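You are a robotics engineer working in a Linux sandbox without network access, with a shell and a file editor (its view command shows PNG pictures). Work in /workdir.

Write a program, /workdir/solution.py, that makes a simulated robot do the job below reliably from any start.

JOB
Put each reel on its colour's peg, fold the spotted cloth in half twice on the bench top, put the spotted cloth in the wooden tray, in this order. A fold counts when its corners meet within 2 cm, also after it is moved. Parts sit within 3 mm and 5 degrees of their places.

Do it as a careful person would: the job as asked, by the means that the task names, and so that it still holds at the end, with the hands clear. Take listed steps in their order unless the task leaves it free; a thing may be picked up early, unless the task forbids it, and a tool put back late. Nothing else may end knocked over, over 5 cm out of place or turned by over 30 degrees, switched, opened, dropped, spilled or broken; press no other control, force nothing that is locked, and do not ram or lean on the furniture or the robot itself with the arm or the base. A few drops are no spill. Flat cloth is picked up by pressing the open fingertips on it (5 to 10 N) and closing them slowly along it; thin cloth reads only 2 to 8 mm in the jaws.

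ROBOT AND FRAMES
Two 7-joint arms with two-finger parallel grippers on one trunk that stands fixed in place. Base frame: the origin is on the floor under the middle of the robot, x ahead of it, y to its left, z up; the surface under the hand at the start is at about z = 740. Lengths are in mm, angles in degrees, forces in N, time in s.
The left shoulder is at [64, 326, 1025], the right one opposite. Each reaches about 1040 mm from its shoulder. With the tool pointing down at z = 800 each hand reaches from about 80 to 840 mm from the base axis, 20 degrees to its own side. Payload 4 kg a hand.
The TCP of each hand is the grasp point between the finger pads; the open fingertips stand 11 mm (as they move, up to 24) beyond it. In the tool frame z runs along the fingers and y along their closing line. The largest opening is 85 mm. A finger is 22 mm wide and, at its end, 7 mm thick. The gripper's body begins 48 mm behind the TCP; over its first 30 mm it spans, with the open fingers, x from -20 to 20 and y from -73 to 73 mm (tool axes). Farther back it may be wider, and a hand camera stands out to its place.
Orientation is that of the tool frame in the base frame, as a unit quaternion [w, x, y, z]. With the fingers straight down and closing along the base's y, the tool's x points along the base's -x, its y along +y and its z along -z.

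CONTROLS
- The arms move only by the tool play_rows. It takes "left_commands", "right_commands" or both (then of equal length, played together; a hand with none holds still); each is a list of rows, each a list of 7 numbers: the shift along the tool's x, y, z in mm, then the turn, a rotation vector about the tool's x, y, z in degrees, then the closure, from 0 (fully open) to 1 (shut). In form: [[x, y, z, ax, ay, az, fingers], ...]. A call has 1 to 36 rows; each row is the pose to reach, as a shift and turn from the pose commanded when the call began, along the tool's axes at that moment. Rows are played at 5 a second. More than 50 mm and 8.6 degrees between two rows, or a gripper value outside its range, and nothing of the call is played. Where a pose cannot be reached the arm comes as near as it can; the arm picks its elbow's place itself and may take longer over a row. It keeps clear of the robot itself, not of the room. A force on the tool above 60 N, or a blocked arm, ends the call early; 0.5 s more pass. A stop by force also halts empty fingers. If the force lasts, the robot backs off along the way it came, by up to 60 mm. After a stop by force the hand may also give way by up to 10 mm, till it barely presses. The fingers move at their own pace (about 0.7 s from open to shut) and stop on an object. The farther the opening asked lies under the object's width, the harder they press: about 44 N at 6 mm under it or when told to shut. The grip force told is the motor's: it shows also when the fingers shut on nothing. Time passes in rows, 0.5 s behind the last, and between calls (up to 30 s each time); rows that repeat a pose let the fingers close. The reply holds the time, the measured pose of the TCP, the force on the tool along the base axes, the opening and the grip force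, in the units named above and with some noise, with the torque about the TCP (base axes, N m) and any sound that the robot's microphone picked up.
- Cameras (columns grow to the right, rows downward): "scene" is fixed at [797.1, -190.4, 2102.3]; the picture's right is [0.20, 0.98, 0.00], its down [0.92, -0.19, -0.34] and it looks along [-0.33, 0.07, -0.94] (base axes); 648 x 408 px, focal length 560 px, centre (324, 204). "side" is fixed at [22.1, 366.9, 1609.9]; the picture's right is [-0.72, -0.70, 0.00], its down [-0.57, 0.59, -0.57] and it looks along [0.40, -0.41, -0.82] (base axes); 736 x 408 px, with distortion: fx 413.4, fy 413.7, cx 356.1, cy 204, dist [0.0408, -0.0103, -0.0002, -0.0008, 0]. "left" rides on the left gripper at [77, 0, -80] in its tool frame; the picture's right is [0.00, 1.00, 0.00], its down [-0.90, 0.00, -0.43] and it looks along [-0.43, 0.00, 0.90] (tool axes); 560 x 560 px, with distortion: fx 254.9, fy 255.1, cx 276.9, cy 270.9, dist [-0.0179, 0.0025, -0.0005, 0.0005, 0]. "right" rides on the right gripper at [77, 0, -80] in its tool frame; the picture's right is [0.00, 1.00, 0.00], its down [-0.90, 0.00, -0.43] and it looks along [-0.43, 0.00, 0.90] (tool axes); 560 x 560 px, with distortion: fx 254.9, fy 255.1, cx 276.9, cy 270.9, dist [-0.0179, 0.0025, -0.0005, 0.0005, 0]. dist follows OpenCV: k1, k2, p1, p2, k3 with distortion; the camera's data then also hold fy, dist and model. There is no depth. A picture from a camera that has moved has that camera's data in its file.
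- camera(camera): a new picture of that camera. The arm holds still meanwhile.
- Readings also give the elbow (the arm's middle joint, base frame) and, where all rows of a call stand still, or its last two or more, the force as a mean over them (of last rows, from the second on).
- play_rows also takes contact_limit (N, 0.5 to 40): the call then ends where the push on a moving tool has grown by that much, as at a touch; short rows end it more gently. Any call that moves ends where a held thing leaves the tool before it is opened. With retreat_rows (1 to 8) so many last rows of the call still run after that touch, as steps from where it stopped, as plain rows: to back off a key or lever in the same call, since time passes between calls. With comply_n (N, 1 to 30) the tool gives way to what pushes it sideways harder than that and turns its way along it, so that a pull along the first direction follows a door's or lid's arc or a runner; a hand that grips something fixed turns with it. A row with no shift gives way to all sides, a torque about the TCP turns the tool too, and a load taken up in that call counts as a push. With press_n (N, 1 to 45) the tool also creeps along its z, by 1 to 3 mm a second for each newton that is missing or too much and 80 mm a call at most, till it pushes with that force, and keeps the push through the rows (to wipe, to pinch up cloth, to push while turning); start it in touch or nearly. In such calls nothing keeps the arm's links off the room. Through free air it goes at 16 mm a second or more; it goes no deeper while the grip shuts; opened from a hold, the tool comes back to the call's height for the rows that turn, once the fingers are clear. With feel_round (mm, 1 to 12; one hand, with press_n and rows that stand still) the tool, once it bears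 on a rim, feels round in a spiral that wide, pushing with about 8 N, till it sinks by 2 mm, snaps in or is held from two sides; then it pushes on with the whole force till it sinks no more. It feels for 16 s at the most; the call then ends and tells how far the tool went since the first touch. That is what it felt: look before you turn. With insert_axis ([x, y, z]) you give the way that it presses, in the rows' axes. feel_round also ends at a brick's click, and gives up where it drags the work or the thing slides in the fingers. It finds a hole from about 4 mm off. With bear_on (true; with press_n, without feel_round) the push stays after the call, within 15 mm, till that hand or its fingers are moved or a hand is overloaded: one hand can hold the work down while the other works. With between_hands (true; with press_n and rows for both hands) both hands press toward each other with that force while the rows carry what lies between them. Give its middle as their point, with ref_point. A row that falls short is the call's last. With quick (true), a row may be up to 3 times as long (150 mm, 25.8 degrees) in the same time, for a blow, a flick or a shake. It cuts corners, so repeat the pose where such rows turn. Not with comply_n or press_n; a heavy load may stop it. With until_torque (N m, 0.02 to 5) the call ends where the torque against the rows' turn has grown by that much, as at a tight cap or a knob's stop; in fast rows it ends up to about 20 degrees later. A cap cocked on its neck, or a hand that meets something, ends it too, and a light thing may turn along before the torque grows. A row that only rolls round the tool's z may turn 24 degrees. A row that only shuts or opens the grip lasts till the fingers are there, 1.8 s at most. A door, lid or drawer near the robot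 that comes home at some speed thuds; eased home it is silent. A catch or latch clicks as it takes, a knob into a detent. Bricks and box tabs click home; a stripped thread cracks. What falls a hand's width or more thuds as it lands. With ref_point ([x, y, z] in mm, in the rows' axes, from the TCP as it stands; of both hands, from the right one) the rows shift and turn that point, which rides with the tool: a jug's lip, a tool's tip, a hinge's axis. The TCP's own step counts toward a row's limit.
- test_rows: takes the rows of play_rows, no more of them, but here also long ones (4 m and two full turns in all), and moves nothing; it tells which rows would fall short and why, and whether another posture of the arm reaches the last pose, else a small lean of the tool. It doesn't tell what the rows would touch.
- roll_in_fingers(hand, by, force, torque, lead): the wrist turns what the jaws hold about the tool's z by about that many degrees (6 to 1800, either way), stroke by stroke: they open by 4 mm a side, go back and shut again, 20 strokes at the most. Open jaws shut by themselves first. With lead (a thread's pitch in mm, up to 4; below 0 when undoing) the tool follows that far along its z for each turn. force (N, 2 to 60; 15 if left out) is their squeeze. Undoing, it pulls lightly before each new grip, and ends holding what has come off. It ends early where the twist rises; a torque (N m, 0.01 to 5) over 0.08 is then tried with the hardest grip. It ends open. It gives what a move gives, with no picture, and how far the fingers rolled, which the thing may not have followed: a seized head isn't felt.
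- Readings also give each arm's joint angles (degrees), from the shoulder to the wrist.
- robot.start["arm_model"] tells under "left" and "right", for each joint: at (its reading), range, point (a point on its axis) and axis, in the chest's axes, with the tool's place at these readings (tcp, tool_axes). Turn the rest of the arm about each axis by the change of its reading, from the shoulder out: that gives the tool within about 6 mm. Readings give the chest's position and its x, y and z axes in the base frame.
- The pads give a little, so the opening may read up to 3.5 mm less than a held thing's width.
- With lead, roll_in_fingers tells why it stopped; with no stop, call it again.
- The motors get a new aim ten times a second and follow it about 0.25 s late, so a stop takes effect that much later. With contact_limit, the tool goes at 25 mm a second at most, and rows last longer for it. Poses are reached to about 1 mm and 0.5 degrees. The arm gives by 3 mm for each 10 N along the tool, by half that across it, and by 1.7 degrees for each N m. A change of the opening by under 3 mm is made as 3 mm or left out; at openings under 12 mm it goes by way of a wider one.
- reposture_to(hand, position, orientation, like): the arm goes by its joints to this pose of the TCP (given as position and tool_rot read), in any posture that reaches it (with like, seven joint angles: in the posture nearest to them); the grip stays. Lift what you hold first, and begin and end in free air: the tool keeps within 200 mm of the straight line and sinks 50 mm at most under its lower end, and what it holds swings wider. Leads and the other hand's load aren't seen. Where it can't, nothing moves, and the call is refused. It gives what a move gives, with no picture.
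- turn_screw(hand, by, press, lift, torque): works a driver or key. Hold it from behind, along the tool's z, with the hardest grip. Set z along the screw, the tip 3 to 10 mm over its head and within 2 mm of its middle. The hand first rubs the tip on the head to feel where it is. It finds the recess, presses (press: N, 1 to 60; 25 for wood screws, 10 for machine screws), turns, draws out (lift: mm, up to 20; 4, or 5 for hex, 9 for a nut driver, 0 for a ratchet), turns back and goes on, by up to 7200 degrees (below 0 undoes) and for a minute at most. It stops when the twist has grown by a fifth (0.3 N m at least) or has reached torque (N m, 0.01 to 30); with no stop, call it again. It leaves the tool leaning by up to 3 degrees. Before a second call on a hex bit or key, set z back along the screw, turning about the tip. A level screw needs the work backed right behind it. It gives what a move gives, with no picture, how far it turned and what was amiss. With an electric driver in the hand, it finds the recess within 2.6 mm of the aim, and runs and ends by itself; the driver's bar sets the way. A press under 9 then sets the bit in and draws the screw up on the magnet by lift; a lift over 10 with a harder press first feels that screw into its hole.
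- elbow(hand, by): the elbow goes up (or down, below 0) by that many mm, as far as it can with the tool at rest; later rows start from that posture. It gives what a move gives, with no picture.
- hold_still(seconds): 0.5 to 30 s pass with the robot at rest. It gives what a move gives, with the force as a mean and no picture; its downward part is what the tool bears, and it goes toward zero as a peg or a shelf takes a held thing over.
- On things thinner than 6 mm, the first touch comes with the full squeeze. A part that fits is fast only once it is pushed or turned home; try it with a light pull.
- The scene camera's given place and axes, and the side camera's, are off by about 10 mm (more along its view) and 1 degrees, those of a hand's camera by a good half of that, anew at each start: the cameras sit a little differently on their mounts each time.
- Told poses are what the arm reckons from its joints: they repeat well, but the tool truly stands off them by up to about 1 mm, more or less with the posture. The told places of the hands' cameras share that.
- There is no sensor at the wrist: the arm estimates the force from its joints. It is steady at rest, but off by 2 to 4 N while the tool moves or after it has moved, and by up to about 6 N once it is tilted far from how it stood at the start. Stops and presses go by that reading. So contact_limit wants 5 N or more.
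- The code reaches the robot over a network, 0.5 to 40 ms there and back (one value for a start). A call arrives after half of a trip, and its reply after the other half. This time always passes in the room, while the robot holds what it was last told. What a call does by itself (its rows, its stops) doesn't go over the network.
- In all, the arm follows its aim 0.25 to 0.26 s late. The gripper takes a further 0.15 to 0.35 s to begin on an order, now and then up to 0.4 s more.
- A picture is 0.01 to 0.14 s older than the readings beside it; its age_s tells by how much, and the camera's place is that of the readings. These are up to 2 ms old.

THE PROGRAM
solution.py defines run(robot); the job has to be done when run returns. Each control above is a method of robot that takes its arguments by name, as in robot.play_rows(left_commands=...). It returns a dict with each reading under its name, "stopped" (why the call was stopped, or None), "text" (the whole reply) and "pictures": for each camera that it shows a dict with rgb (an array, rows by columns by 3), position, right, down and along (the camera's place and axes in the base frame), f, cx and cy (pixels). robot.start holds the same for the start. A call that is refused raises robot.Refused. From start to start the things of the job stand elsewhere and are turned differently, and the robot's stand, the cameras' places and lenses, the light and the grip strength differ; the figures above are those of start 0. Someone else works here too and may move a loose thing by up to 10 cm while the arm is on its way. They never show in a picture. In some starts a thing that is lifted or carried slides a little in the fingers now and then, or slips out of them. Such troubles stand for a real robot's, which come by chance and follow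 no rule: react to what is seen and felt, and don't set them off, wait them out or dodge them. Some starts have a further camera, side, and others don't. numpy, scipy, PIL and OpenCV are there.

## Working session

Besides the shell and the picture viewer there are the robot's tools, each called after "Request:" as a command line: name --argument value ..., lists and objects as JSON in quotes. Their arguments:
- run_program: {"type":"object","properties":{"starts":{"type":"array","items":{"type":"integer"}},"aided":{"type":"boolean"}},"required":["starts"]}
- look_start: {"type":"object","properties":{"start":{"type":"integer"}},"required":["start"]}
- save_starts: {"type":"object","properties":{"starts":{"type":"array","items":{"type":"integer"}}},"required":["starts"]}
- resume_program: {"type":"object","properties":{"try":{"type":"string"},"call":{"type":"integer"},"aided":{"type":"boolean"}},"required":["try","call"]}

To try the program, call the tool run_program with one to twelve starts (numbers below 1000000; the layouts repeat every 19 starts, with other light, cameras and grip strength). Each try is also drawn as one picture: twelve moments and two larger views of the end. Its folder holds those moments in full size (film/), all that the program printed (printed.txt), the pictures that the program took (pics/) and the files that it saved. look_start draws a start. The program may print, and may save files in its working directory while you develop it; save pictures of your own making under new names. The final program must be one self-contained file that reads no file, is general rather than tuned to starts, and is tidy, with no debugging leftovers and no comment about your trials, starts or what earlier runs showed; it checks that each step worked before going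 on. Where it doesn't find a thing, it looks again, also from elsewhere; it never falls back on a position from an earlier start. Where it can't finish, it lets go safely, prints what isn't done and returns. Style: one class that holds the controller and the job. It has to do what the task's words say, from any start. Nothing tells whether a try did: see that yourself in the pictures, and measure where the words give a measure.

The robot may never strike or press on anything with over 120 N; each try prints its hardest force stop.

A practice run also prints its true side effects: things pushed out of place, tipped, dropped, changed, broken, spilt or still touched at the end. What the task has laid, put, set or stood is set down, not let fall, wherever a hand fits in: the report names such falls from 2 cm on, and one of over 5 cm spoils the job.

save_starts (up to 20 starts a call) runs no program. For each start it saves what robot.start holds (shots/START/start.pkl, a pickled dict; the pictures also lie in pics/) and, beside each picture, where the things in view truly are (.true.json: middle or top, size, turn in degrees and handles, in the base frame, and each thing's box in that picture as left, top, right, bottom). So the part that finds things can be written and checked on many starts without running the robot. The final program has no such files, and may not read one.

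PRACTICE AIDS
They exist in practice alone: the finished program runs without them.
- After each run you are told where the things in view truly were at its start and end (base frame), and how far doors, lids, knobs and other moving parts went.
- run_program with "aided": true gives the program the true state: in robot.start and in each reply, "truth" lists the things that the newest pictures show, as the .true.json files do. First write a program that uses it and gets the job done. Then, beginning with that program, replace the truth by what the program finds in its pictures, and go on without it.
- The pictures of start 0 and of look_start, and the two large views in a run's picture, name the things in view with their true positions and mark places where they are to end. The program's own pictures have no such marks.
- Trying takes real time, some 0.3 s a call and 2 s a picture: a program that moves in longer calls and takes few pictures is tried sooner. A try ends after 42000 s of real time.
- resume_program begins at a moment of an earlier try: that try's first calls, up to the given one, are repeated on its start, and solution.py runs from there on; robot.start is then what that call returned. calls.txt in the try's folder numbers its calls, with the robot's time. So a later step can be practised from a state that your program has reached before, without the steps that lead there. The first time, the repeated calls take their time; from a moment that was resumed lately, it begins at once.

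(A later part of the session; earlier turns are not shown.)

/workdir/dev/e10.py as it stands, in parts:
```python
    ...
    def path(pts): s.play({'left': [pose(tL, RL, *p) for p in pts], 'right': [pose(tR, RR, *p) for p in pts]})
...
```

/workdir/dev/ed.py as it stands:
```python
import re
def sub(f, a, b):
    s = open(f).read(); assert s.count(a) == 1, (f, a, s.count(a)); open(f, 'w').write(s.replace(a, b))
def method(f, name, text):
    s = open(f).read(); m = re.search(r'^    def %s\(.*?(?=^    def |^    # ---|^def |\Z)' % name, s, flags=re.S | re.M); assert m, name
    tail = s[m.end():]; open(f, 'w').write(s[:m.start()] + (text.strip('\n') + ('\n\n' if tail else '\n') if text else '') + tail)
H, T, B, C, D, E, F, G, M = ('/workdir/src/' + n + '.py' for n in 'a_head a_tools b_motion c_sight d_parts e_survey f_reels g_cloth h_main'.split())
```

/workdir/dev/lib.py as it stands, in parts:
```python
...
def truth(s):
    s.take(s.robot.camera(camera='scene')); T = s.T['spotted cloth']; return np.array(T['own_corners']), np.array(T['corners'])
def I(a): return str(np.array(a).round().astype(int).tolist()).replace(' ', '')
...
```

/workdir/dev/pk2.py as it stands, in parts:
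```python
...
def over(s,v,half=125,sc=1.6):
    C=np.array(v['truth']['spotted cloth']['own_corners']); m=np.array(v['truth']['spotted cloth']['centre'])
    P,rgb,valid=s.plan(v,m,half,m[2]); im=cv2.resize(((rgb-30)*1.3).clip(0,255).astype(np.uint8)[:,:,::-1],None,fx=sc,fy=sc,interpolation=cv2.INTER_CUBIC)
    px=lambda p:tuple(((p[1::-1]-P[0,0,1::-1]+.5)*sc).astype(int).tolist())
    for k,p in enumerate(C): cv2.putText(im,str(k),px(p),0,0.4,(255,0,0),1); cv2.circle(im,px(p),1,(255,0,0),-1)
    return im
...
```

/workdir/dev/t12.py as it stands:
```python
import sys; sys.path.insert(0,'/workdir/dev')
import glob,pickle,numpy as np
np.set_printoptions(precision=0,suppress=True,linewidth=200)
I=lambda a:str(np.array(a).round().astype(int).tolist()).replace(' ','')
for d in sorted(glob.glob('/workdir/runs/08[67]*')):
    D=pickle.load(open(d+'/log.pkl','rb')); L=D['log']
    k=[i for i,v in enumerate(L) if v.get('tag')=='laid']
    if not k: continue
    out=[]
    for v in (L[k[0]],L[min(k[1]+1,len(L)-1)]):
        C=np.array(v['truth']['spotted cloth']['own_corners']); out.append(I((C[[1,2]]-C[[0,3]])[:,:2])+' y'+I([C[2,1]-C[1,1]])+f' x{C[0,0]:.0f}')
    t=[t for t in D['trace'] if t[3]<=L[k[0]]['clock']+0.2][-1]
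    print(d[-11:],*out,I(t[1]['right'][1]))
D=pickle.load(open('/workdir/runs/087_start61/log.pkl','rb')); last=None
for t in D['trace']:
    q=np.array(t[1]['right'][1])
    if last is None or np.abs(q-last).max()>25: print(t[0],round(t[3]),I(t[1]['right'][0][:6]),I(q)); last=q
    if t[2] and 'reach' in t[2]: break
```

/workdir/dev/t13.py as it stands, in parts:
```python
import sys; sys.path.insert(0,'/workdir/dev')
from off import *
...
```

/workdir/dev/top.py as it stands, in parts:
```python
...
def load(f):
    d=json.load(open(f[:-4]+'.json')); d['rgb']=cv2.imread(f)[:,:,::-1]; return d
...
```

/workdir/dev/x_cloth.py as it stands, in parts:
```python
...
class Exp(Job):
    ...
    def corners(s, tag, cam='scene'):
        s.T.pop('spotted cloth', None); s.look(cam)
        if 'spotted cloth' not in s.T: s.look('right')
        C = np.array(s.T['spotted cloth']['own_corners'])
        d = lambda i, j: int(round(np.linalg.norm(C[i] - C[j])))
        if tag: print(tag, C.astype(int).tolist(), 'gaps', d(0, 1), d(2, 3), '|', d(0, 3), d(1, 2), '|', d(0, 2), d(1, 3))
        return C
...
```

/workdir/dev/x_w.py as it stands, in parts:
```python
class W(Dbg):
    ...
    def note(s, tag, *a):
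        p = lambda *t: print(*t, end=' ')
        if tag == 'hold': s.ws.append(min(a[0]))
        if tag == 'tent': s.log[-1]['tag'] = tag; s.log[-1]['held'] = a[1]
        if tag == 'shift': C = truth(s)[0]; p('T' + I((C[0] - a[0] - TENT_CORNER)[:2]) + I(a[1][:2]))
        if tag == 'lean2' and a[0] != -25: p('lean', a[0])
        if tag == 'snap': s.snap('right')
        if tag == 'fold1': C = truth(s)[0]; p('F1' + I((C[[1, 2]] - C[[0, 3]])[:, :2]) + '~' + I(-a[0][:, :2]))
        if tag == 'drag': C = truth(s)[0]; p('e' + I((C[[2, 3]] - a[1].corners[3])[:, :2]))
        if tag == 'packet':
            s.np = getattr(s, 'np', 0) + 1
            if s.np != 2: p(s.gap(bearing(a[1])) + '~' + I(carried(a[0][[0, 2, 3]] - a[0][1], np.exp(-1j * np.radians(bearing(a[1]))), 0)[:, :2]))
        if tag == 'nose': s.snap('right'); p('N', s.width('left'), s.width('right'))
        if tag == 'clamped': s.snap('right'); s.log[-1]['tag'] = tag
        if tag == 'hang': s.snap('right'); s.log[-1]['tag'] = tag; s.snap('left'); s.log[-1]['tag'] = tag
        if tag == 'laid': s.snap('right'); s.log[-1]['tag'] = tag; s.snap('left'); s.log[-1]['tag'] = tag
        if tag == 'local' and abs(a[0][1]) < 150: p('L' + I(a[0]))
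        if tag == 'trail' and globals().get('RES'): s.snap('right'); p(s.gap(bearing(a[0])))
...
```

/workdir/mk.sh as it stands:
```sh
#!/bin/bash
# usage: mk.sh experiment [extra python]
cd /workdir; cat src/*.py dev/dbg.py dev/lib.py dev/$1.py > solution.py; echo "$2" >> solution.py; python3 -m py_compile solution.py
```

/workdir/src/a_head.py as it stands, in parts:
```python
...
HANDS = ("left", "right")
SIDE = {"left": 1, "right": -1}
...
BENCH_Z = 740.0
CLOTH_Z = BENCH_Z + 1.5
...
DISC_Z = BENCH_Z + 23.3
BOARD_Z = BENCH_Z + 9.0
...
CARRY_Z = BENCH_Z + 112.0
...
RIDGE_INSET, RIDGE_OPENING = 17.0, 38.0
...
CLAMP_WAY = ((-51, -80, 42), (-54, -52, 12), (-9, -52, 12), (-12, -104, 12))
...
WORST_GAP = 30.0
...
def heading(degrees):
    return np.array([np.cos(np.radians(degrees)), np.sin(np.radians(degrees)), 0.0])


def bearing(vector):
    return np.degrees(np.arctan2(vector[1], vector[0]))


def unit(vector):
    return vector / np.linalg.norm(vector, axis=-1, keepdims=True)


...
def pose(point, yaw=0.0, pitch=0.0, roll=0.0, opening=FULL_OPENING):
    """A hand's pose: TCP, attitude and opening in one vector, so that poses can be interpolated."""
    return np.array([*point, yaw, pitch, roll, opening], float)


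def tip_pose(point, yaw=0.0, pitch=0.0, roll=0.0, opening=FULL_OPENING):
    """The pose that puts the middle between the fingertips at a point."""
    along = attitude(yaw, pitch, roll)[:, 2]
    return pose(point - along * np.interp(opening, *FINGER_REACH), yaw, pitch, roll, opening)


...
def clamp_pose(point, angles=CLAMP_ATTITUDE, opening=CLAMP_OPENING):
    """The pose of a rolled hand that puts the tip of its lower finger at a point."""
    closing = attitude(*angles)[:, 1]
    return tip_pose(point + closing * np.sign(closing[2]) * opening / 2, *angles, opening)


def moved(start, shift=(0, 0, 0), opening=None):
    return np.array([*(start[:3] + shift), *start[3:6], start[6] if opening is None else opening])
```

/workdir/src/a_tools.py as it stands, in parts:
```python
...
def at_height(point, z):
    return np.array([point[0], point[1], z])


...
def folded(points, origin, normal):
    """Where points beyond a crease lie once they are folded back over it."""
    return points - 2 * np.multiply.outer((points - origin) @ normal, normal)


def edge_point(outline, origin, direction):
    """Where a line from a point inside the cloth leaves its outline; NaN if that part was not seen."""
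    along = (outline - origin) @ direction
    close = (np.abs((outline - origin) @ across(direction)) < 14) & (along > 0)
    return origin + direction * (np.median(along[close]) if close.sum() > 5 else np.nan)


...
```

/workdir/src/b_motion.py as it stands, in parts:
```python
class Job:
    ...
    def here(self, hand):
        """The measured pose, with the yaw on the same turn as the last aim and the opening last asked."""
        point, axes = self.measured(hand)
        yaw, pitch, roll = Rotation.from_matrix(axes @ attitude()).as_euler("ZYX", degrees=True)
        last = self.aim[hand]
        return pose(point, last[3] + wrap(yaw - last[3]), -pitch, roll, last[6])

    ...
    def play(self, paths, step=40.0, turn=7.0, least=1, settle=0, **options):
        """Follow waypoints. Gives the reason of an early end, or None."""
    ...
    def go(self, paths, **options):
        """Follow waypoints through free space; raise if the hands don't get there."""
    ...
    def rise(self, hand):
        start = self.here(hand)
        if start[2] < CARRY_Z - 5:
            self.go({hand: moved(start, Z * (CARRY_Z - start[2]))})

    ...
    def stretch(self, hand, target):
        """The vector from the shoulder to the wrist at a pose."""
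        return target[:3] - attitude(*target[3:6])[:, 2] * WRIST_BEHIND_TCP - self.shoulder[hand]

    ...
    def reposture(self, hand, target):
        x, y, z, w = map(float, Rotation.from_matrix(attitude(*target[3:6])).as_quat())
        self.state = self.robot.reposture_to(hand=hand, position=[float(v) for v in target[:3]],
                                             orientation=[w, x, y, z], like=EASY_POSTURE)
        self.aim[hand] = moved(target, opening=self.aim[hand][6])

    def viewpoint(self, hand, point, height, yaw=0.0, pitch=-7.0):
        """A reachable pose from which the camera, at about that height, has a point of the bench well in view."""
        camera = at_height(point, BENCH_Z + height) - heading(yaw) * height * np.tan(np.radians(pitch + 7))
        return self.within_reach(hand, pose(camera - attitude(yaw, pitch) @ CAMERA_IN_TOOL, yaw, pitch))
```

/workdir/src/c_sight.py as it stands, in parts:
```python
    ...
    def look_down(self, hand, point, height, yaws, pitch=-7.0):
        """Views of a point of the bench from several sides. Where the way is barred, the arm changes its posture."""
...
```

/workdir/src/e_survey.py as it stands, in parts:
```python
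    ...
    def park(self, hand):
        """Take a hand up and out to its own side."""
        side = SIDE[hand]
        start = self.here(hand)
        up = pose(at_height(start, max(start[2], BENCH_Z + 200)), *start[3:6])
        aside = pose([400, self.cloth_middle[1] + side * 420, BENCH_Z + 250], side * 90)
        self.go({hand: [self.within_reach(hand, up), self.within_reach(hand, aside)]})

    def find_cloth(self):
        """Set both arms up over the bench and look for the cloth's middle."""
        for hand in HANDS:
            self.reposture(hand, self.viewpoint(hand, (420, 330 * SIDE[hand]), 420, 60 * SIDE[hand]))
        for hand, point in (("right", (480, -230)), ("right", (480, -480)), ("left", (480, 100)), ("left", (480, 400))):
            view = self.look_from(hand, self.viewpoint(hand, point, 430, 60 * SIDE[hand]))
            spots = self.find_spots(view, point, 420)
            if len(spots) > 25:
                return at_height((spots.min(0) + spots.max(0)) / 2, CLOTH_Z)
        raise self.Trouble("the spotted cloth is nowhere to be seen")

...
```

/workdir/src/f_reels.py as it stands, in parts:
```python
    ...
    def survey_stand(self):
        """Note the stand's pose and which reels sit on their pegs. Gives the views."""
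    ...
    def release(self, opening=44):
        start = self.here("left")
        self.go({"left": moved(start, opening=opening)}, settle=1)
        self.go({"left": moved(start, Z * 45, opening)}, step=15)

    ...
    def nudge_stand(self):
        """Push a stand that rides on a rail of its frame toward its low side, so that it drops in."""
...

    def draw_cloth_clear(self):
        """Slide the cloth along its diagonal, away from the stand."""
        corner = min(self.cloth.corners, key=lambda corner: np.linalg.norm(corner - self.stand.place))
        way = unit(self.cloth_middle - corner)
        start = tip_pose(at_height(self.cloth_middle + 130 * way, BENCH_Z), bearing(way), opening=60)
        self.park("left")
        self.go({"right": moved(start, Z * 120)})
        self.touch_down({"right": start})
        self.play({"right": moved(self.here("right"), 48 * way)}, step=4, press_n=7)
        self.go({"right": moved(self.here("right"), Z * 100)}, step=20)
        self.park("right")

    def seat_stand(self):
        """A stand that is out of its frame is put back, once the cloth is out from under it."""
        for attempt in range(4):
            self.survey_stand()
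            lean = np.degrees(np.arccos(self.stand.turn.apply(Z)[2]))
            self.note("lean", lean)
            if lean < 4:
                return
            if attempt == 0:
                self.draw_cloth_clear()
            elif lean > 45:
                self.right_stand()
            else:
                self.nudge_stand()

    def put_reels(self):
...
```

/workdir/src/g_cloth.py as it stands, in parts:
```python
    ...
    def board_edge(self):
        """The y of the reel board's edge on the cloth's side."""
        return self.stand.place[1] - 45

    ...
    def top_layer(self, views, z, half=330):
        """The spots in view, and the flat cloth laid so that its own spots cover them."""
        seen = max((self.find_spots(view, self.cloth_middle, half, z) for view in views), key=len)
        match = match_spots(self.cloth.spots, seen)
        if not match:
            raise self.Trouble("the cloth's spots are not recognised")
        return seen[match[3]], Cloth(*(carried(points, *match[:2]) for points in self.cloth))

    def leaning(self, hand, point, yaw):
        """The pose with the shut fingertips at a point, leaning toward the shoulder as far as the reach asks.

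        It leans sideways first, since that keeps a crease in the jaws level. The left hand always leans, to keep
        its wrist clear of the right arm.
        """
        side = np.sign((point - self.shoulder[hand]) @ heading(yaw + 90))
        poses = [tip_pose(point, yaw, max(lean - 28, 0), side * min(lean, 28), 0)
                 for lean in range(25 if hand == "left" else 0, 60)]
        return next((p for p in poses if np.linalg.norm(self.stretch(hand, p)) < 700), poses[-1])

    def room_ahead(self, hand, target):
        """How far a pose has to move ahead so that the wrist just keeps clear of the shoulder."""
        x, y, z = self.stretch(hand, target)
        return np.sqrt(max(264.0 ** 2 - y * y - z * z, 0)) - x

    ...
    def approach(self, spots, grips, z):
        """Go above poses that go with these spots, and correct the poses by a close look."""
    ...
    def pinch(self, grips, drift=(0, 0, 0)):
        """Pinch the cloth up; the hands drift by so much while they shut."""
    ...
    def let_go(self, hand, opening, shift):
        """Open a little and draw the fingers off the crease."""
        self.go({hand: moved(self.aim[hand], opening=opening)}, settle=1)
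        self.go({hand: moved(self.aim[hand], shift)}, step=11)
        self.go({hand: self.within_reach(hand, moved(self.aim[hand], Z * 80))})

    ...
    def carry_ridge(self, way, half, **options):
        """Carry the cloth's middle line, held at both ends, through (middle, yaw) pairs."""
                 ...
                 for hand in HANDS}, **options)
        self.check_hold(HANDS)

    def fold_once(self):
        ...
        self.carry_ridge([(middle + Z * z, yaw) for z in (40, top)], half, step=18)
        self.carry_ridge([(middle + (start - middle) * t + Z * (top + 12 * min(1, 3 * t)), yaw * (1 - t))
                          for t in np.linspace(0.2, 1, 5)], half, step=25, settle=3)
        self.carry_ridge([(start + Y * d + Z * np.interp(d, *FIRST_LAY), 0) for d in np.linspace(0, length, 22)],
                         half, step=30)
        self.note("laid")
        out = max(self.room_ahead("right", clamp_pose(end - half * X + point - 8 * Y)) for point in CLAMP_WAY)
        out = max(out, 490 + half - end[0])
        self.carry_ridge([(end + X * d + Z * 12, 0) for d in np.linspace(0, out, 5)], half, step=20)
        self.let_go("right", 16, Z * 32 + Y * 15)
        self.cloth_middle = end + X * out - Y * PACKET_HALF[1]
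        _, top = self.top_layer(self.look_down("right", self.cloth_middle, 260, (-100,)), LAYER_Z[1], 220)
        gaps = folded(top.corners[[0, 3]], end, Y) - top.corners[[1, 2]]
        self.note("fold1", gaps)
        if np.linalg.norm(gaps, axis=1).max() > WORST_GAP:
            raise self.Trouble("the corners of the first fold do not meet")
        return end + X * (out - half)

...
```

```bash
cd /workdir; ls runs/086_start* -d; ls runs/087_start61; python3 dev/t12.py | head -20; for d in runs/086_*; do cat $d/printed.txt | head -c 400; done
```

```text
runs/086_start0
runs/086_start1
runs/086_start15
runs/086_start2
runs/086_start3
runs/086_start7
runs/086_start8
runs/086_start9
calls.txt
film
film.png
log.pkl
pics
printed.txt
solution.py
/086_start0 [[6,2],[5,-8]] y[-3] x329 [[7,6],[5,-12]] y[-27] x435 [32,69,-10,40,10,71,141]
/086_start1 [[6,2],[6,-6]] y[-5] x327 [[10,5],[8,-9]] y[-27] x519 [13,61,-26,65,26,60,141]
086_start15 [[8,2],[7,-5]] y[-4] x357 [[9,5],[7,-7]] y[-28] x431 [30,69,-4,39,-3,68,150]
/086_start2 [[7,1],[5,-2]] y[-2] x326 [[8,5],[5,-3]] y[-24] x477 [21,62,-19,58,19,63,142]
/086_start3 [[6,3],[6,-6]] y[-2] x329 [[8,5],[7,-8]] y[-26] x477 [20,62,-21,58,20,62,141]
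/086_start7 [[7,2],[6,-4]] y[-8] x324 [[8,4],[7,-5]] y[-28] x432 [28,65,-11,49,11,66,142]
/086_start8 [[6,3],[5,-6]] y[-3] x328 [[7,5],[5,-7]] y[-28] x431 [34,70,-7,37,7,73,142]
/086_start9 [[6,3],[5,-6]] y[-5] x327 [[6,5],[5,-7]] y[-28] x432 [35,70,-3,37,3,73,143]
087_start67 [[4,1],[6,-14]] y[2] x333 [[5,1],[6,-14]] y[0] x482 [24,63,-16,54,16,64,142]
087_start68 [[5,3],[6,-5]] y[-10] x325 [[6,3],[6,-7]] y[-6] x473 [26,63,-12,54,12,64,144]
087_start69 [[5,4],[5,-10]] y[-7] x328 [[5,4],[5,-11]] y[5] x481 [26,63,-10,54,11,64,144]
087_start70 [[6,3],[6,-6]] y[-11] x323 [[6,3],[6,-7]] y[-9] x565 [11,59,-25,67,25,59,142]
087_start71 [[4,5],[3,-10]] y[-2] x331 [[3,5],[4,-14]] y[8] x541 [20,59,-15,62,15,60,145]
087_start73 [[8,2],[9,-9]] y[3] x331 [[7,2],[9,-17]] y[-6] x471 [25,63,-14,54,13,64,143]
087_start74 [[7,4],[6,-8]] y[-4] x358 [[6,4],[7,-11]] y[8] x539 [19,64,-17,52,16,66,146]
087_start75 [[5,4],[6,-7]] y[-4] x358 [[6,4],[6,-9]] y[-3] x565 [12,62,-23,59,23,63,146]
look_from 7 [514,-287,1082,-60,-7,0] [-10,24,-18,72,1,88,113]
look_from 12 [460,-240,932,-80,-28,0] [-20,28,-19,102,-22,60,116]
look_from 14 [344,-373,852,-100,-7,0] [-22,17,-6,131,-10,33,104]
look_from 16 [414,-176,964,-140,10,0] [42,23,24,96,-6,73,22]
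F1[[6,3],[5,-12]] T[1,1][0,0] e[[5,-7],[3,2]] G14[[-9,-6],[4,-9],[3,0]] G14[[-8,-6],[5,-9],[4,0]] N 2.4 3.6 G17[[-9,-5],[6,-10],[4,-2]] L[-8,-9] Done.
wmin 2.0
F1[[9,3],[8,-8]] T[-3,2][0,0] e[[-2,-2],[0,4]] G15[[-11,-5],[0,-3],[2,2]] G16[[-12,-5],[0,-3],[2,3]] Trying again: a move ended early (out of reach).
['clamp_packet1292', 'pinch1076'] ['left hand out of reach, approached as far as the arm can: row 19 (row 19: joint 4 at its end (1 is at the shoulder); short by 22.0 mm and 6.0 degrees)']
wmin 2.0
F1[[8,4],[8,-7]] T[-3,2][0,0] e[[2,-6],[1,0]] G17[[-11,-5],[6,-8],[6,-2]] G18[[-11,-5],[7,-8],[7,-2]] N 2.8 5.3 G17[[-12,-9],[4,-9],[2,-2]] L[27,-7] Done.
wmin 2.0
F1[[7,1],[5,-3]] T[-3,2][0,0] e[[3,-2],[2,0]] G18[[-11,-5],[7,-3],[6,-1]] G19[[-11,-3],[8,-3],[7,-1]] Trying again: a move ended early (out of reach).
['clamp_packet1292', 'pinch1076'] ['left hand out of reach, approached as far as the arm can: row 18 (row 18: joint 4 at its end (1 is at the shoulder); short by 15.0 mm and 4.0 degrees)']
wmin 2.5
F1[[7,3],[8,-8]] T[-2,2][0,0] e[[-2,-4],[0,2]] G16[[-14,-3],[0,-7],[2,-3]] G17[[-15,-4],[-1,-8],[2,-3]] N 3.0 3.3 G18[[-14,-3],[1,-10],[3,-6]] L[-9,-17] Done.
wmin 2.2
F1[[7,3],[7,-5]] T[-2,6][-2,4] e[[1,-3],[1,2]] G16[[-9,-7],[6,-6],[6,-2]] G18[[-10,-6],[6,-6],[7,-1]] N 2.5 3.6 G18[[-9,-7],[9,-7],[8,-2]] L[8,-10] Done.
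wmin 2.5
F1[[6,3],[5,-7]] T[-3,3][-2,2] e[[0,-5],[-1,3]] G15[[-10,-6],[4,-9],[3,-2]] G16[[-10,-5],[5,-8],[3,-1]] N 2.7 3.5 G17[[-14,-2],[1,-9],[0,-2]] L[-11,-20] Done.
wmin 2.4
F1[[6,4],[5,-7]] T[-2,4][-1,2] e[[1,-3],[-1,3]] G17[[-10,-5],[7,-6],[5,0]] G17[[-10,-5],[7,-7],[4,0]] G16[[-10,-5],[6,-6],[4,0]] N 3.3 3.3 G19[[-10,-4],[9,-3],[6,1]] L[-1,-10] Done.
wmin 1.9
```

```bash
cd /workdir; ls exp | tail; find runs/086* -name "*.py" | head -3; cat dev/x_v.py dev/emb.py dev/mont.py
```

```text
mounts.pkl
runs/086_start0/solution.py
runs/086_start1/solution.py
runs/086_start15/solution.py
Q = dict(XS=410, YS=-215, SPAN=121, GX=0, GY=0)
def both(p, down, lroll, lpitch, w=0):
    u = X * np.cos(np.radians(down)) - Z * np.sin(np.radians(down))
    return {'left': tip_pose(p + SPAN * Y - 17 * u, 0, lpitch, lroll, w), 'right': tip_pose(p, -90, -4, 90 - down, w)}
def slay(s, st):
    def follow(way, **k): s.go({h: [both(*p)[h] for p in way] for h in HANDS}, **k)
    def tip(h): p, R = s.measured(h); return p + R[:, 2] * 24
    t, R = s.measured('right'); C, _ = truth(s); local = (C[:2].mean(0) - tip('right')) @ R
    p = tip('right'); start = np.array([XS, YS, 740.])
    s.go({h: [moved(s.here(h), Z * 15), both(at_height(p, 850), 45, -65, -25)[h]] for h in HANDS}, step=15)
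    follow([(at_height(p, 950) + 30 * X, 60, -75, -50), (at_height(p, 1030) + 30 * X, 70, -78, -65), (start + Z * 292, 70, -78, -65)], step=25, settle=4); C, _ = truth(s); print('hang', I(C - start)); s.snap('right')
    follow([(start + X * d + Z * z, 70, -78, -65) for d, z in ((15, 275), (110, 245), (175, 195), (240, 130))], step=25, settle=2); C, _ = truth(s); print('drag', I(C - start)); s.snap('right')
    goal = at_height(C[2:].mean(0), 740) + [-local[2] + GX, -local[0] + GY, 0]; print(I(goal), I(local))
    follow([(goal + X * 85 + Z * 108, 62, -68, -45), (goal + X * 35 + Z * 68, 55, -55, -25)], step=18, settle=1); s.snap('right')
    follow([(goal + X * 10 + Z * 35, 52, -48, -15), (goal + Z * 14, 52, -45, -10)], step=10, settle=2); st('down'); s.snap('right')
    follow([(goal + Z * 16, 52, -45, -10, 16)], settle=1); s.snap('right')
    s.go({h: moved(s.aim[h], -attitude(*s.aim[h][3:6])[:, 2] * 45) for h in HANDS}, step=10); C, _ = st('end'); s.snap('right')
    s.go({'left': moved(s.aim['left'], Z * 120 + Y * 100), 'right': moved(s.aim['right'], Z * 60 + X * 30)}); s.cloth_middle = at_height(C.mean(0), 745) + [70, 80, 0]
    s.park('left'); s.views_over(s.cloth_middle, 200, (-90,))
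def run(robot):
    s, st = setup(robot, 0); restore(s); s.aim['left'][3] = 0; globals().update(Q)
    try: slay(s, st)
    finally: s.dump()
import sys,pickle,base64,numpy as np
L=pickle.load(open(f'/workdir/runs/{sys.argv[1]}/log.pkl','rb')); T={}
for v in L['log']: T.update(v['truth'])
c=[np.array(a) for a in L['cloth']]; c[1]=c[1][::2]
print('EMB =',dict(mount={h:np.round(m,3).tolist() for h,m in L['mount'].items()},cloth=[np.round(a,1).tolist() for a in c],stand=T['reel stand']['centre'],tray=T['wooden tray']['centre'],yaw=T['wooden tray'].get('yaw',T['wooden tray'].get('turn'))))
import sys, cv2, numpy as np, glob, os
def mont(files, out, cols=3, scale=1.0):
    ims=[]
    for f in files:
        im=cv2.imread(f) if isinstance(f,str) else f
        if scale!=1: im=cv2.resize(im,None,fx=scale,fy=scale,interpolation=cv2.INTER_AREA if scale<1 else cv2.INTER_CUBIC)
        if isinstance(f,str): cv2.putText(im,os.path.basename(f)[:-4],(5,18),0,0.55,(255,255,255),2)
        ims.append(im)
    H=max(i.shape[0] for i in ims);W=max(i.shape[1] for i in ims)
    ims=[cv2.copyMakeBorder(i,0,H-i.shape[0],0,W-i.shape[1],0) for i in ims]
    cols=min(cols,len(ims))
    while len(ims)%cols: ims.append(np.zeros_like(ims[0]))
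    cv2.imwrite(out,np.vstack([np.hstack(ims[k:k+cols]) for k in range(0,len(ims),cols)]))
if __name__=='__main__':
    mont(sys.argv[3:],'/workdir/view/a.png',int(sys.argv[1]),float(sys.argv[2]))
```

```bash
cd /workdir; grep -n "FIRST_LAY =" runs/086_start0/solution.py; sed -n '/def fold_once/,/the second fold/p' runs/086_start0/solution.py | tail -22; sed -n '/def leaning/,/def room_ahead/p' runs/086_start0/solution.py | tail -7
```

```text
41:FIRST_LAY = ((0, 15, 160, 200, 320), (181, 174, 154, 134, 6))
        ends = [edge_point(cloth.outline, middle, way) - RIDGE_INSET * way for way in (-ahead, ahead)]
        grips = {hand: tip_pose(end, bearing(ahead), opening=RIDGE_OPENING) for hand, end in zip(HANDS, ends)}
        self.pinch(cloth.spots, grips, CLOTH_Z)
        near, far = (at_height(self.here(hand), BENCH_Z) for hand in HANDS)
        middle, half, yaw = (near + far) / 2, np.linalg.norm(far - near) / 2, bearing(far - near)
        length, top = FIRST_LAY[0][-1], FIRST_LAY[1][0]
        end = np.array([max(self.stand.place[0] - 15, 490), self.board_edge() - 40, BENCH_Z])
        start = end - length * Y
        self.carry_ridge([(middle + Z * z, yaw) for z in (40, top)], half, step=18)
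        self.carry_ridge([(middle + (start - middle) * t + Z * (top + 12 * min(1, 3 * t)), yaw * (1 - t))
                          for t in np.linspace(0.2, 1, 5)], half, step=25, settle=3)
        self.carry_ridge([(start + Y * d + Z * np.interp(d, *FIRST_LAY), 0) for d in np.linspace(0, length, 22)],
                         half, step=30)
        self.note("laid")
        out = max(self.room_ahead("right", clamp_pose(end - half * X + point - 8 * Y)) for point in CLAMP_WAY)
        out = max(out, 490 + half - end[0])
        self.carry_ridge([(end + X * d + Z * 9, 0) for d in np.linspace(0, out, 5)], half, step=20)
        self.let_go("right", 16, Z * 32 + Y * 15)
        self.note("fold1")
        return end + X * (out - half)

    # ------------------------------------------------------------------ the second fold
        """
        side = np.sign((point - self.shoulder[hand]) @ heading(yaw + 90))
        poses = [tip_pose(point, yaw, max(lean - 28, 0), side * min(lean, 28), 0)
                 for lean in range(25 if hand == "left" else 0, 60)]
        return next((p for p in poses if np.linalg.norm(self.stretch(hand, p)) < 700), poses[-1])

    def room_ahead(self, hand, target):
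```

```bash
cd /workdir; cp dev/x_w.py dev/x_a1.py; cat >> dev/x_a1.py <<'EOF'
LAYS = dict(
 a=(((0, 15, 138, 178, 295), (181, 174, 154, 134, 11)), 12, 28),
 b=(((0, 15, 138, 178, 295), (181, 174, 154, 134, 6)), 7, 28),
 c=(((0, 15, 120, 155, 255, 295), (181, 174, 154, 134, 25, 8)), 8, 28),
 d=(((0, 15, 138, 215, 295), (181, 174, 154, 115, 8)), 8, 28),
 e=(((0, 15, 100, 130, 230, 295), (181, 174, 154, 134, 20, 8)), 8, 0),
 f=(((0, 15, 138, 178, 295), (181, 174, 154, 134, 11)), 12, 0),
)
def fold_once(self):
    _, cloth = self.top_layer(self.look_down("right", self.cloth_middle, 330, (-110, -20)), CLOTH_Z)
    middle, ahead = at_height(cloth.corners.mean(0), BENCH_Z), unit(cloth.corners[3] - cloth.corners[0])
    ends = [edge_point(cloth.outline, middle, way) - RIDGE_INSET * way for way in (-ahead, ahead)]
    grips = {hand: tip_pose(end, bearing(ahead), opening=RIDGE_OPENING) for hand, end in zip(HANDS, ends)}
    self.pinch(self.approach(cloth.spots, grips, CLOTH_Z))
    near, far = (at_height(self.here(hand), BENCH_Z) for hand in HANDS)
    middle, half, yaw = (near + far) / 2, np.linalg.norm(far - near) / 2, bearing(far - near)
    def f1():
        C = truth(self)[0]; return I((C[[1, 2]] - C[[0, 3]])[:, :2].ravel())
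    for name, (LAY, zd, RL) in LAYS.items():
        def leaning(hand, point, yaw):
            side = np.sign((point - self.shoulder[hand]) @ heading(yaw + 90)); m = 28 if hand == 'left' else RL
            poses = [tip_pose(point, yaw, max(lean - m, 0), side * min(lean, m), 0) for lean in range(25 if hand == "left" else 0, 60)]
            return next((p for p in poses if np.linalg.norm(self.stretch(hand, p)) < 700), poses[-1])
        self.leaning = leaning
        length, top = LAY[0][-1], LAY[1][0]
        end = np.array([max(self.stand.place[0] - 15, 490), self.board_edge() - 65, BENCH_Z])
        start = end - length * Y
        self.carry_ridge([(middle + Z * z - Y * (z * 0.5 if name != 'a' else 0), yaw) for z in (40, top)], half, step=18)
        if name != 'a': middle = middle - Y * top * 0.5
        self.carry_ridge([(middle + (start - middle) * t + Z * (top + 12 * min(1, 3 * t)), yaw * (1 - t)) for t in np.linspace(0.2, 1, 5)], half, step=25, settle=3)
        C = truth(self)[0]
        if name == 'a': print('hang', I(C[:, 2] - 740), I(C[:, 1] - start[1]))
        self.carry_ridge([(start + Y * d + Z * np.interp(d, *LAY), 0) for d in np.linspace(0, length, 22)], half, step=30)
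        print(name, f1(), end='')
        out = max(self.room_ahead("right", clamp_pose(end - half * X + point - 8 * Y)) for point in CLAMP_WAY)
        out = max(out, 490 + half - end[0])
        self.carry_ridge([(end + X * d + Z * zd, 0) for d in np.linspace(0, out, 5)], half, step=20)
        print(f1(), I(self.aim['right'][4:6]), end=' ')
        middle, yaw = end + X * out, 0
    self.let_go("right", 16, Z * 32 + Y * 15); print(f1())
    raise SystemExit
W.fold_once = fold_once
EOF
./mk.sh x_a1
```

```text
(no output)
```

Request:
run_program --starts '[0,73,71,2]' --aided true

```text
start 0: the program ran to its end; ended at 182 s after 106 calls; force stops 0; side effects: cover cloth is still touched; picture: runs/088_start0/film.png
truly, at the start (base frame, mm): red waxed thread reel middle [431.0, 271.0, 769.0], turned -25.0 degrees; yellow waxed thread reel middle [553.0, 245.0, 769.0], turned -90.0 degrees; blue waxed thread reel middle [354.0, 322.0, 754.0], turned 174.0 degrees; green waxed thread reel middle [299.0, 238.0, 769.0], turned -101.0 degrees; black waxed thread reel middle [426.0, 216.0, 769.0], turned -104.0 degrees; spotted cloth middle [501.0, -94.0, 741.0], its own corners [[370.0, 112.0, 741.0], [327.0, -248.0, 741.0], [624.0, -292.0, 741.0], [667.0, 68.0, 742.0]], 100% lying open; bench top top [635.0, -155.0, 740.0], turned -90.0 degrees; sewing tray top [391.0, -423.0, 745.0], turned -95.0 degrees; reel board middle [435.0, 200.0, 747.0], turned -90.0 degrees; reel stand middle [435.0, 160.0, 771.0], turned -90.0 degrees; wooden tray middle [391.0, -423.0, 752.0], turned -95.0 degrees
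truly, at the end (base frame, mm): red waxed thread reel middle [431.0, 271.0, 769.0], turned -25.0 degrees; yellow waxed thread reel middle [553.0, 245.0, 769.0], turned -90.0 degrees; blue waxed thread reel middle [354.0, 322.0, 754.0], turned 174.0 degrees; green waxed thread reel middle [299.0, 238.0, 769.0], turned -101.0 degrees; black waxed thread reel middle [426.0, 216.0, 769.0], turned -104.0 degrees; spotted cloth middle [621.0, -25.0, 742.0], its own corners [[464.0, -115.0, 741.0], [470.0, -109.0, 743.0], [770.0, -114.0, 743.0], [764.0, -110.0, 741.0]], 52% lying open; bench top top [635.0, -155.0, 740.0], turned -90.0 degrees; sewing tray top [391.0, -423.0, 745.0], turned -95.0 degrees; reel stand middle [435.0, 160.0, 771.0], turned -90.0 degrees; reel board middle [435.0, 200.0, 747.0], turned -90.0 degrees
hang [24,34,25,28] [-4,-22,-4,1]
a [5,5,4,-6][4,5,5,-8] [8,28] b [6,4,6,-4][7,4,6,-4] [8,28] c [7,4,6,-4][6,4,7,-4] [8,28] d [6,6,6,-4][6,6,6,-4] [8,28] e [7,4,7,-5][7,4,6,-4] [21,0] f [6,5,6,-5][7,5,6,-4] [21,0] [6,6,6,-4]
wmin 2.0

start 73: the program ran to its end; ended at 241 s after 139 calls; force stops 0; side effects: cover cloth is still touched; picture: runs/088_start73/film.png
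truly, at the start (base frame, mm): red waxed thread reel middle [348.0, 177.0, 769.0], turned -172.0 degrees; yellow waxed thread reel middle [552.0, 195.0, 769.0], turned -90.0 degrees; blue waxed thread reel middle [261.0, 112.0, 754.0], turned -81.0 degrees; green waxed thread reel middle [359.0, 271.0, 754.0], turned -21.0 degrees; black waxed thread reel middle [427.0, 198.0, 769.0], turned 152.0 degrees; spotted cloth middle [478.0, -113.0, 741.0], its own corners [[398.0, 112.0, 750.0], [274.0, -221.0, 741.0], [552.0, -334.0, 741.0], [675.0, 7.0, 742.0]], 100% lying open; bench top top [635.0, -205.0, 740.0], turned -90.0 degrees; sewing tray top [408.0, -497.0, 745.0], turned -89.0 degrees; reel stand middle [435.0, 105.0, 775.0], turned -90.0 degrees; reel board middle [435.0, 150.0, 747.0], turned -90.0 degrees
truly, at the end (base frame, mm): red waxed thread reel middle [348.0, 178.0, 769.0], turned -172.0 degrees; yellow waxed thread reel middle [552.0, 195.0, 769.0], turned -90.0 degrees; blue waxed thread reel middle [261.0, 112.0, 754.0], turned -81.0 degrees; green waxed thread reel middle [359.0, 271.0, 754.0], turned -21.0 degrees; black waxed thread reel middle [427.0, 199.0, 769.0], turned 152.0 degrees; spotted cloth middle [626.0, -72.0, 742.0], its own corners [[461.0, -153.0, 741.0], [475.0, -152.0, 743.0], [775.0, -164.0, 741.0], [762.0, -162.0, 741.0]], 52% lying open; bench top top [635.0, -205.0, 740.0], turned -90.0 degrees; sewing tray top [408.0, -497.0, 745.0], turned -89.0 degrees; reel stand middle [435.0, 111.0, 771.0], turned -90.0 degrees; reel board middle [435.0, 151.0, 747.0], turned -90.0 degrees
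hang [26,33,26,28] [-2,-20,-15,-5]
a [10,0,10,-6][9,1,11,-9] [7,28] b [12,0,13,-3][13,1,13,-3] [7,28] c [12,2,12,-4][12,1,13,-4] [7,28] d [12,2,12,-2][12,2,13,-3] [7,28] e [14,0,14,-3][14,0,14,-2] [17,0] f [14,2,13,-1][14,1,14,-2] [17,0] [14,1,13,-2]
wmin 2.4

start 71: the program ran to its end; ended at 186 s after 106 calls; force stops 0; side effects: cover cloth is still touched; picture: runs/088_start71/film.png
truly, at the start (base frame, mm): red waxed thread reel middle [488.0, 164.0, 769.0], turned 33.0 degrees; yellow waxed thread reel middle [603.0, 145.0, 769.0], turned -90.0 degrees; blue waxed thread reel middle [302.0, 131.0, 755.0], turned -88.0 degrees; green waxed thread reel middle [426.0, 145.0, 769.0], turned -90.0 degrees; black waxed thread reel middle [544.0, 145.0, 769.0], turned -90.0 degrees; spotted cloth middle [497.0, -232.0, 742.0], its own corners [[409.0, -6.0, 741.0], [297.0, -350.0, 741.0], [575.0, -438.0, 752.0], [691.0, -107.0, 742.0]], 100% lying open; bench top top [685.0, -255.0, 740.0], turned -90.0 degrees; sewing tray top [494.0, -515.0, 745.0], turned -84.0 degrees; reel board middle [485.0, 100.0, 747.0], turned -90.0 degrees; reel stand middle [485.0, 60.0, 771.0], turned -90.0 degrees; wooden tray middle [494.0, -515.0, 752.0], turned -84.0 degrees
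truly, at the end (base frame, mm): red waxed thread reel middle [488.0, 164.0, 769.0], turned 33.0 degrees; yellow waxed thread reel middle [603.0, 145.0, 769.0], turned -90.0 degrees; blue waxed thread reel middle [302.0, 131.0, 755.0], turned -88.0 degrees; green waxed thread reel middle [426.0, 145.0, 769.0], turned -90.0 degrees; black waxed thread reel middle [544.0, 145.0, 769.0], turned -90.0 degrees; spotted cloth middle [688.0, -127.0, 742.0], its own corners [[530.0, -216.0, 741.0], [537.0, -211.0, 743.0], [837.0, -215.0, 743.0], [831.0, -210.0, 741.0]], 52% lying open; bench top top [685.0, -255.0, 740.0], turned -90.0 degrees; sewing tray top [494.0, -515.0, 745.0], turned -84.0 degrees; reel stand middle [485.0, 60.0, 771.0], turned -90.0 degrees; reel board middle [485.0, 100.0, 747.0], turned -90.0 degrees
hang [24,34,25,27] [4,-17,-5,-1]
a [3,5,4,-8][4,5,4,-14] [17,28] b [6,6,6,-9][6,5,6,-8] [17,28] c [7,5,6,-7][7,5,7,-6] [17,28] d [7,5,7,-6][6,5,6,-6] [17,28] e [7,5,7,-6][7,4,7,-6] [24,0] f [7,5,7,-5][7,5,7,-5] [24,0] [7,5,6,-5]
wmin 2.5

start 2: the program ran to its end; ended at 186 s after 106 calls; force stops 0; side effects: cover cloth is still touched; picture: runs/088_start2/film.png
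truly, at the start (base frame, mm): red waxed thread reel middle [485.0, 145.0, 769.0], turned -90.0 degrees; yellow waxed thread reel middle [603.0, 145.0, 769.0], turned -90.0 degrees; blue waxed thread reel middle [363.0, 168.0, 769.0], turned 83.0 degrees; green waxed thread reel middle [375.0, 111.0, 769.0], turned -101.0 degrees; black waxed thread reel middle [437.0, 156.0, 769.0], turned -53.0 degrees; spotted cloth middle [536.0, -180.0, 741.0], its own corners [[422.0, 33.0, 756.0], [350.0, -319.0, 741.0], [641.0, -385.0, 741.0], [714.0, -32.0, 742.0]], 100% lying open; bench top top [685.0, -255.0, 740.0], turned -90.0 degrees; sewing tray top [494.0, -509.0, 745.0], turned -94.0 degrees; reel stand middle [485.0, 60.0, 771.0], turned -90.0 degrees; reel board middle [485.0, 100.0, 747.0], turned -90.0 degrees; wooden tray middle [494.0, -509.0, 752.0], turned -94.0 degrees
truly, at the end (base frame, mm): red waxed thread reel middle [485.0, 145.0, 769.0], turned -90.0 degrees; yellow waxed thread reel middle [603.0, 145.0, 769.0], turned -90.0 degrees; blue waxed thread reel middle [363.0, 168.0, 769.0], turned 83.0 degrees; green waxed thread reel middle [375.0, 111.0, 769.0], turned -101.0 degrees; black waxed thread reel middle [437.0, 156.0, 769.0], turned -53.0 degrees; spotted cloth middle [688.0, -125.0, 742.0], its own corners [[528.0, -209.0, 741.0], [537.0, -208.0, 743.0], [836.0, -214.0, 742.0], [828.0, -211.0, 741.0]], 53% lying open; bench top top [685.0, -255.0, 740.0], turned -90.0 degrees; sewing tray top [494.0, -509.0, 745.0], turned -94.0 degrees; reel stand middle [485.0, 60.0, 771.0], turned -90.0 degrees; reel board middle [485.0, 100.0, 747.0], turned -90.0 degrees
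hang [25,32,28,28] [-4,-20,-5,0]
a [7,3,6,-5][8,3,6,-5] [16,28] b [8,3,8,-2][9,3,7,-2] [16,28] c [9,1,8,-3][9,1,7,-2] [16,28] d [9,2,7,-3][8,2,7,-3] [16,28] e [9,0,8,-3][10,1,8,-3] [23,0] f [9,1,8,-4][9,1,8,-3] [24,0] [9,1,8,-3]
wmin 2.5
```

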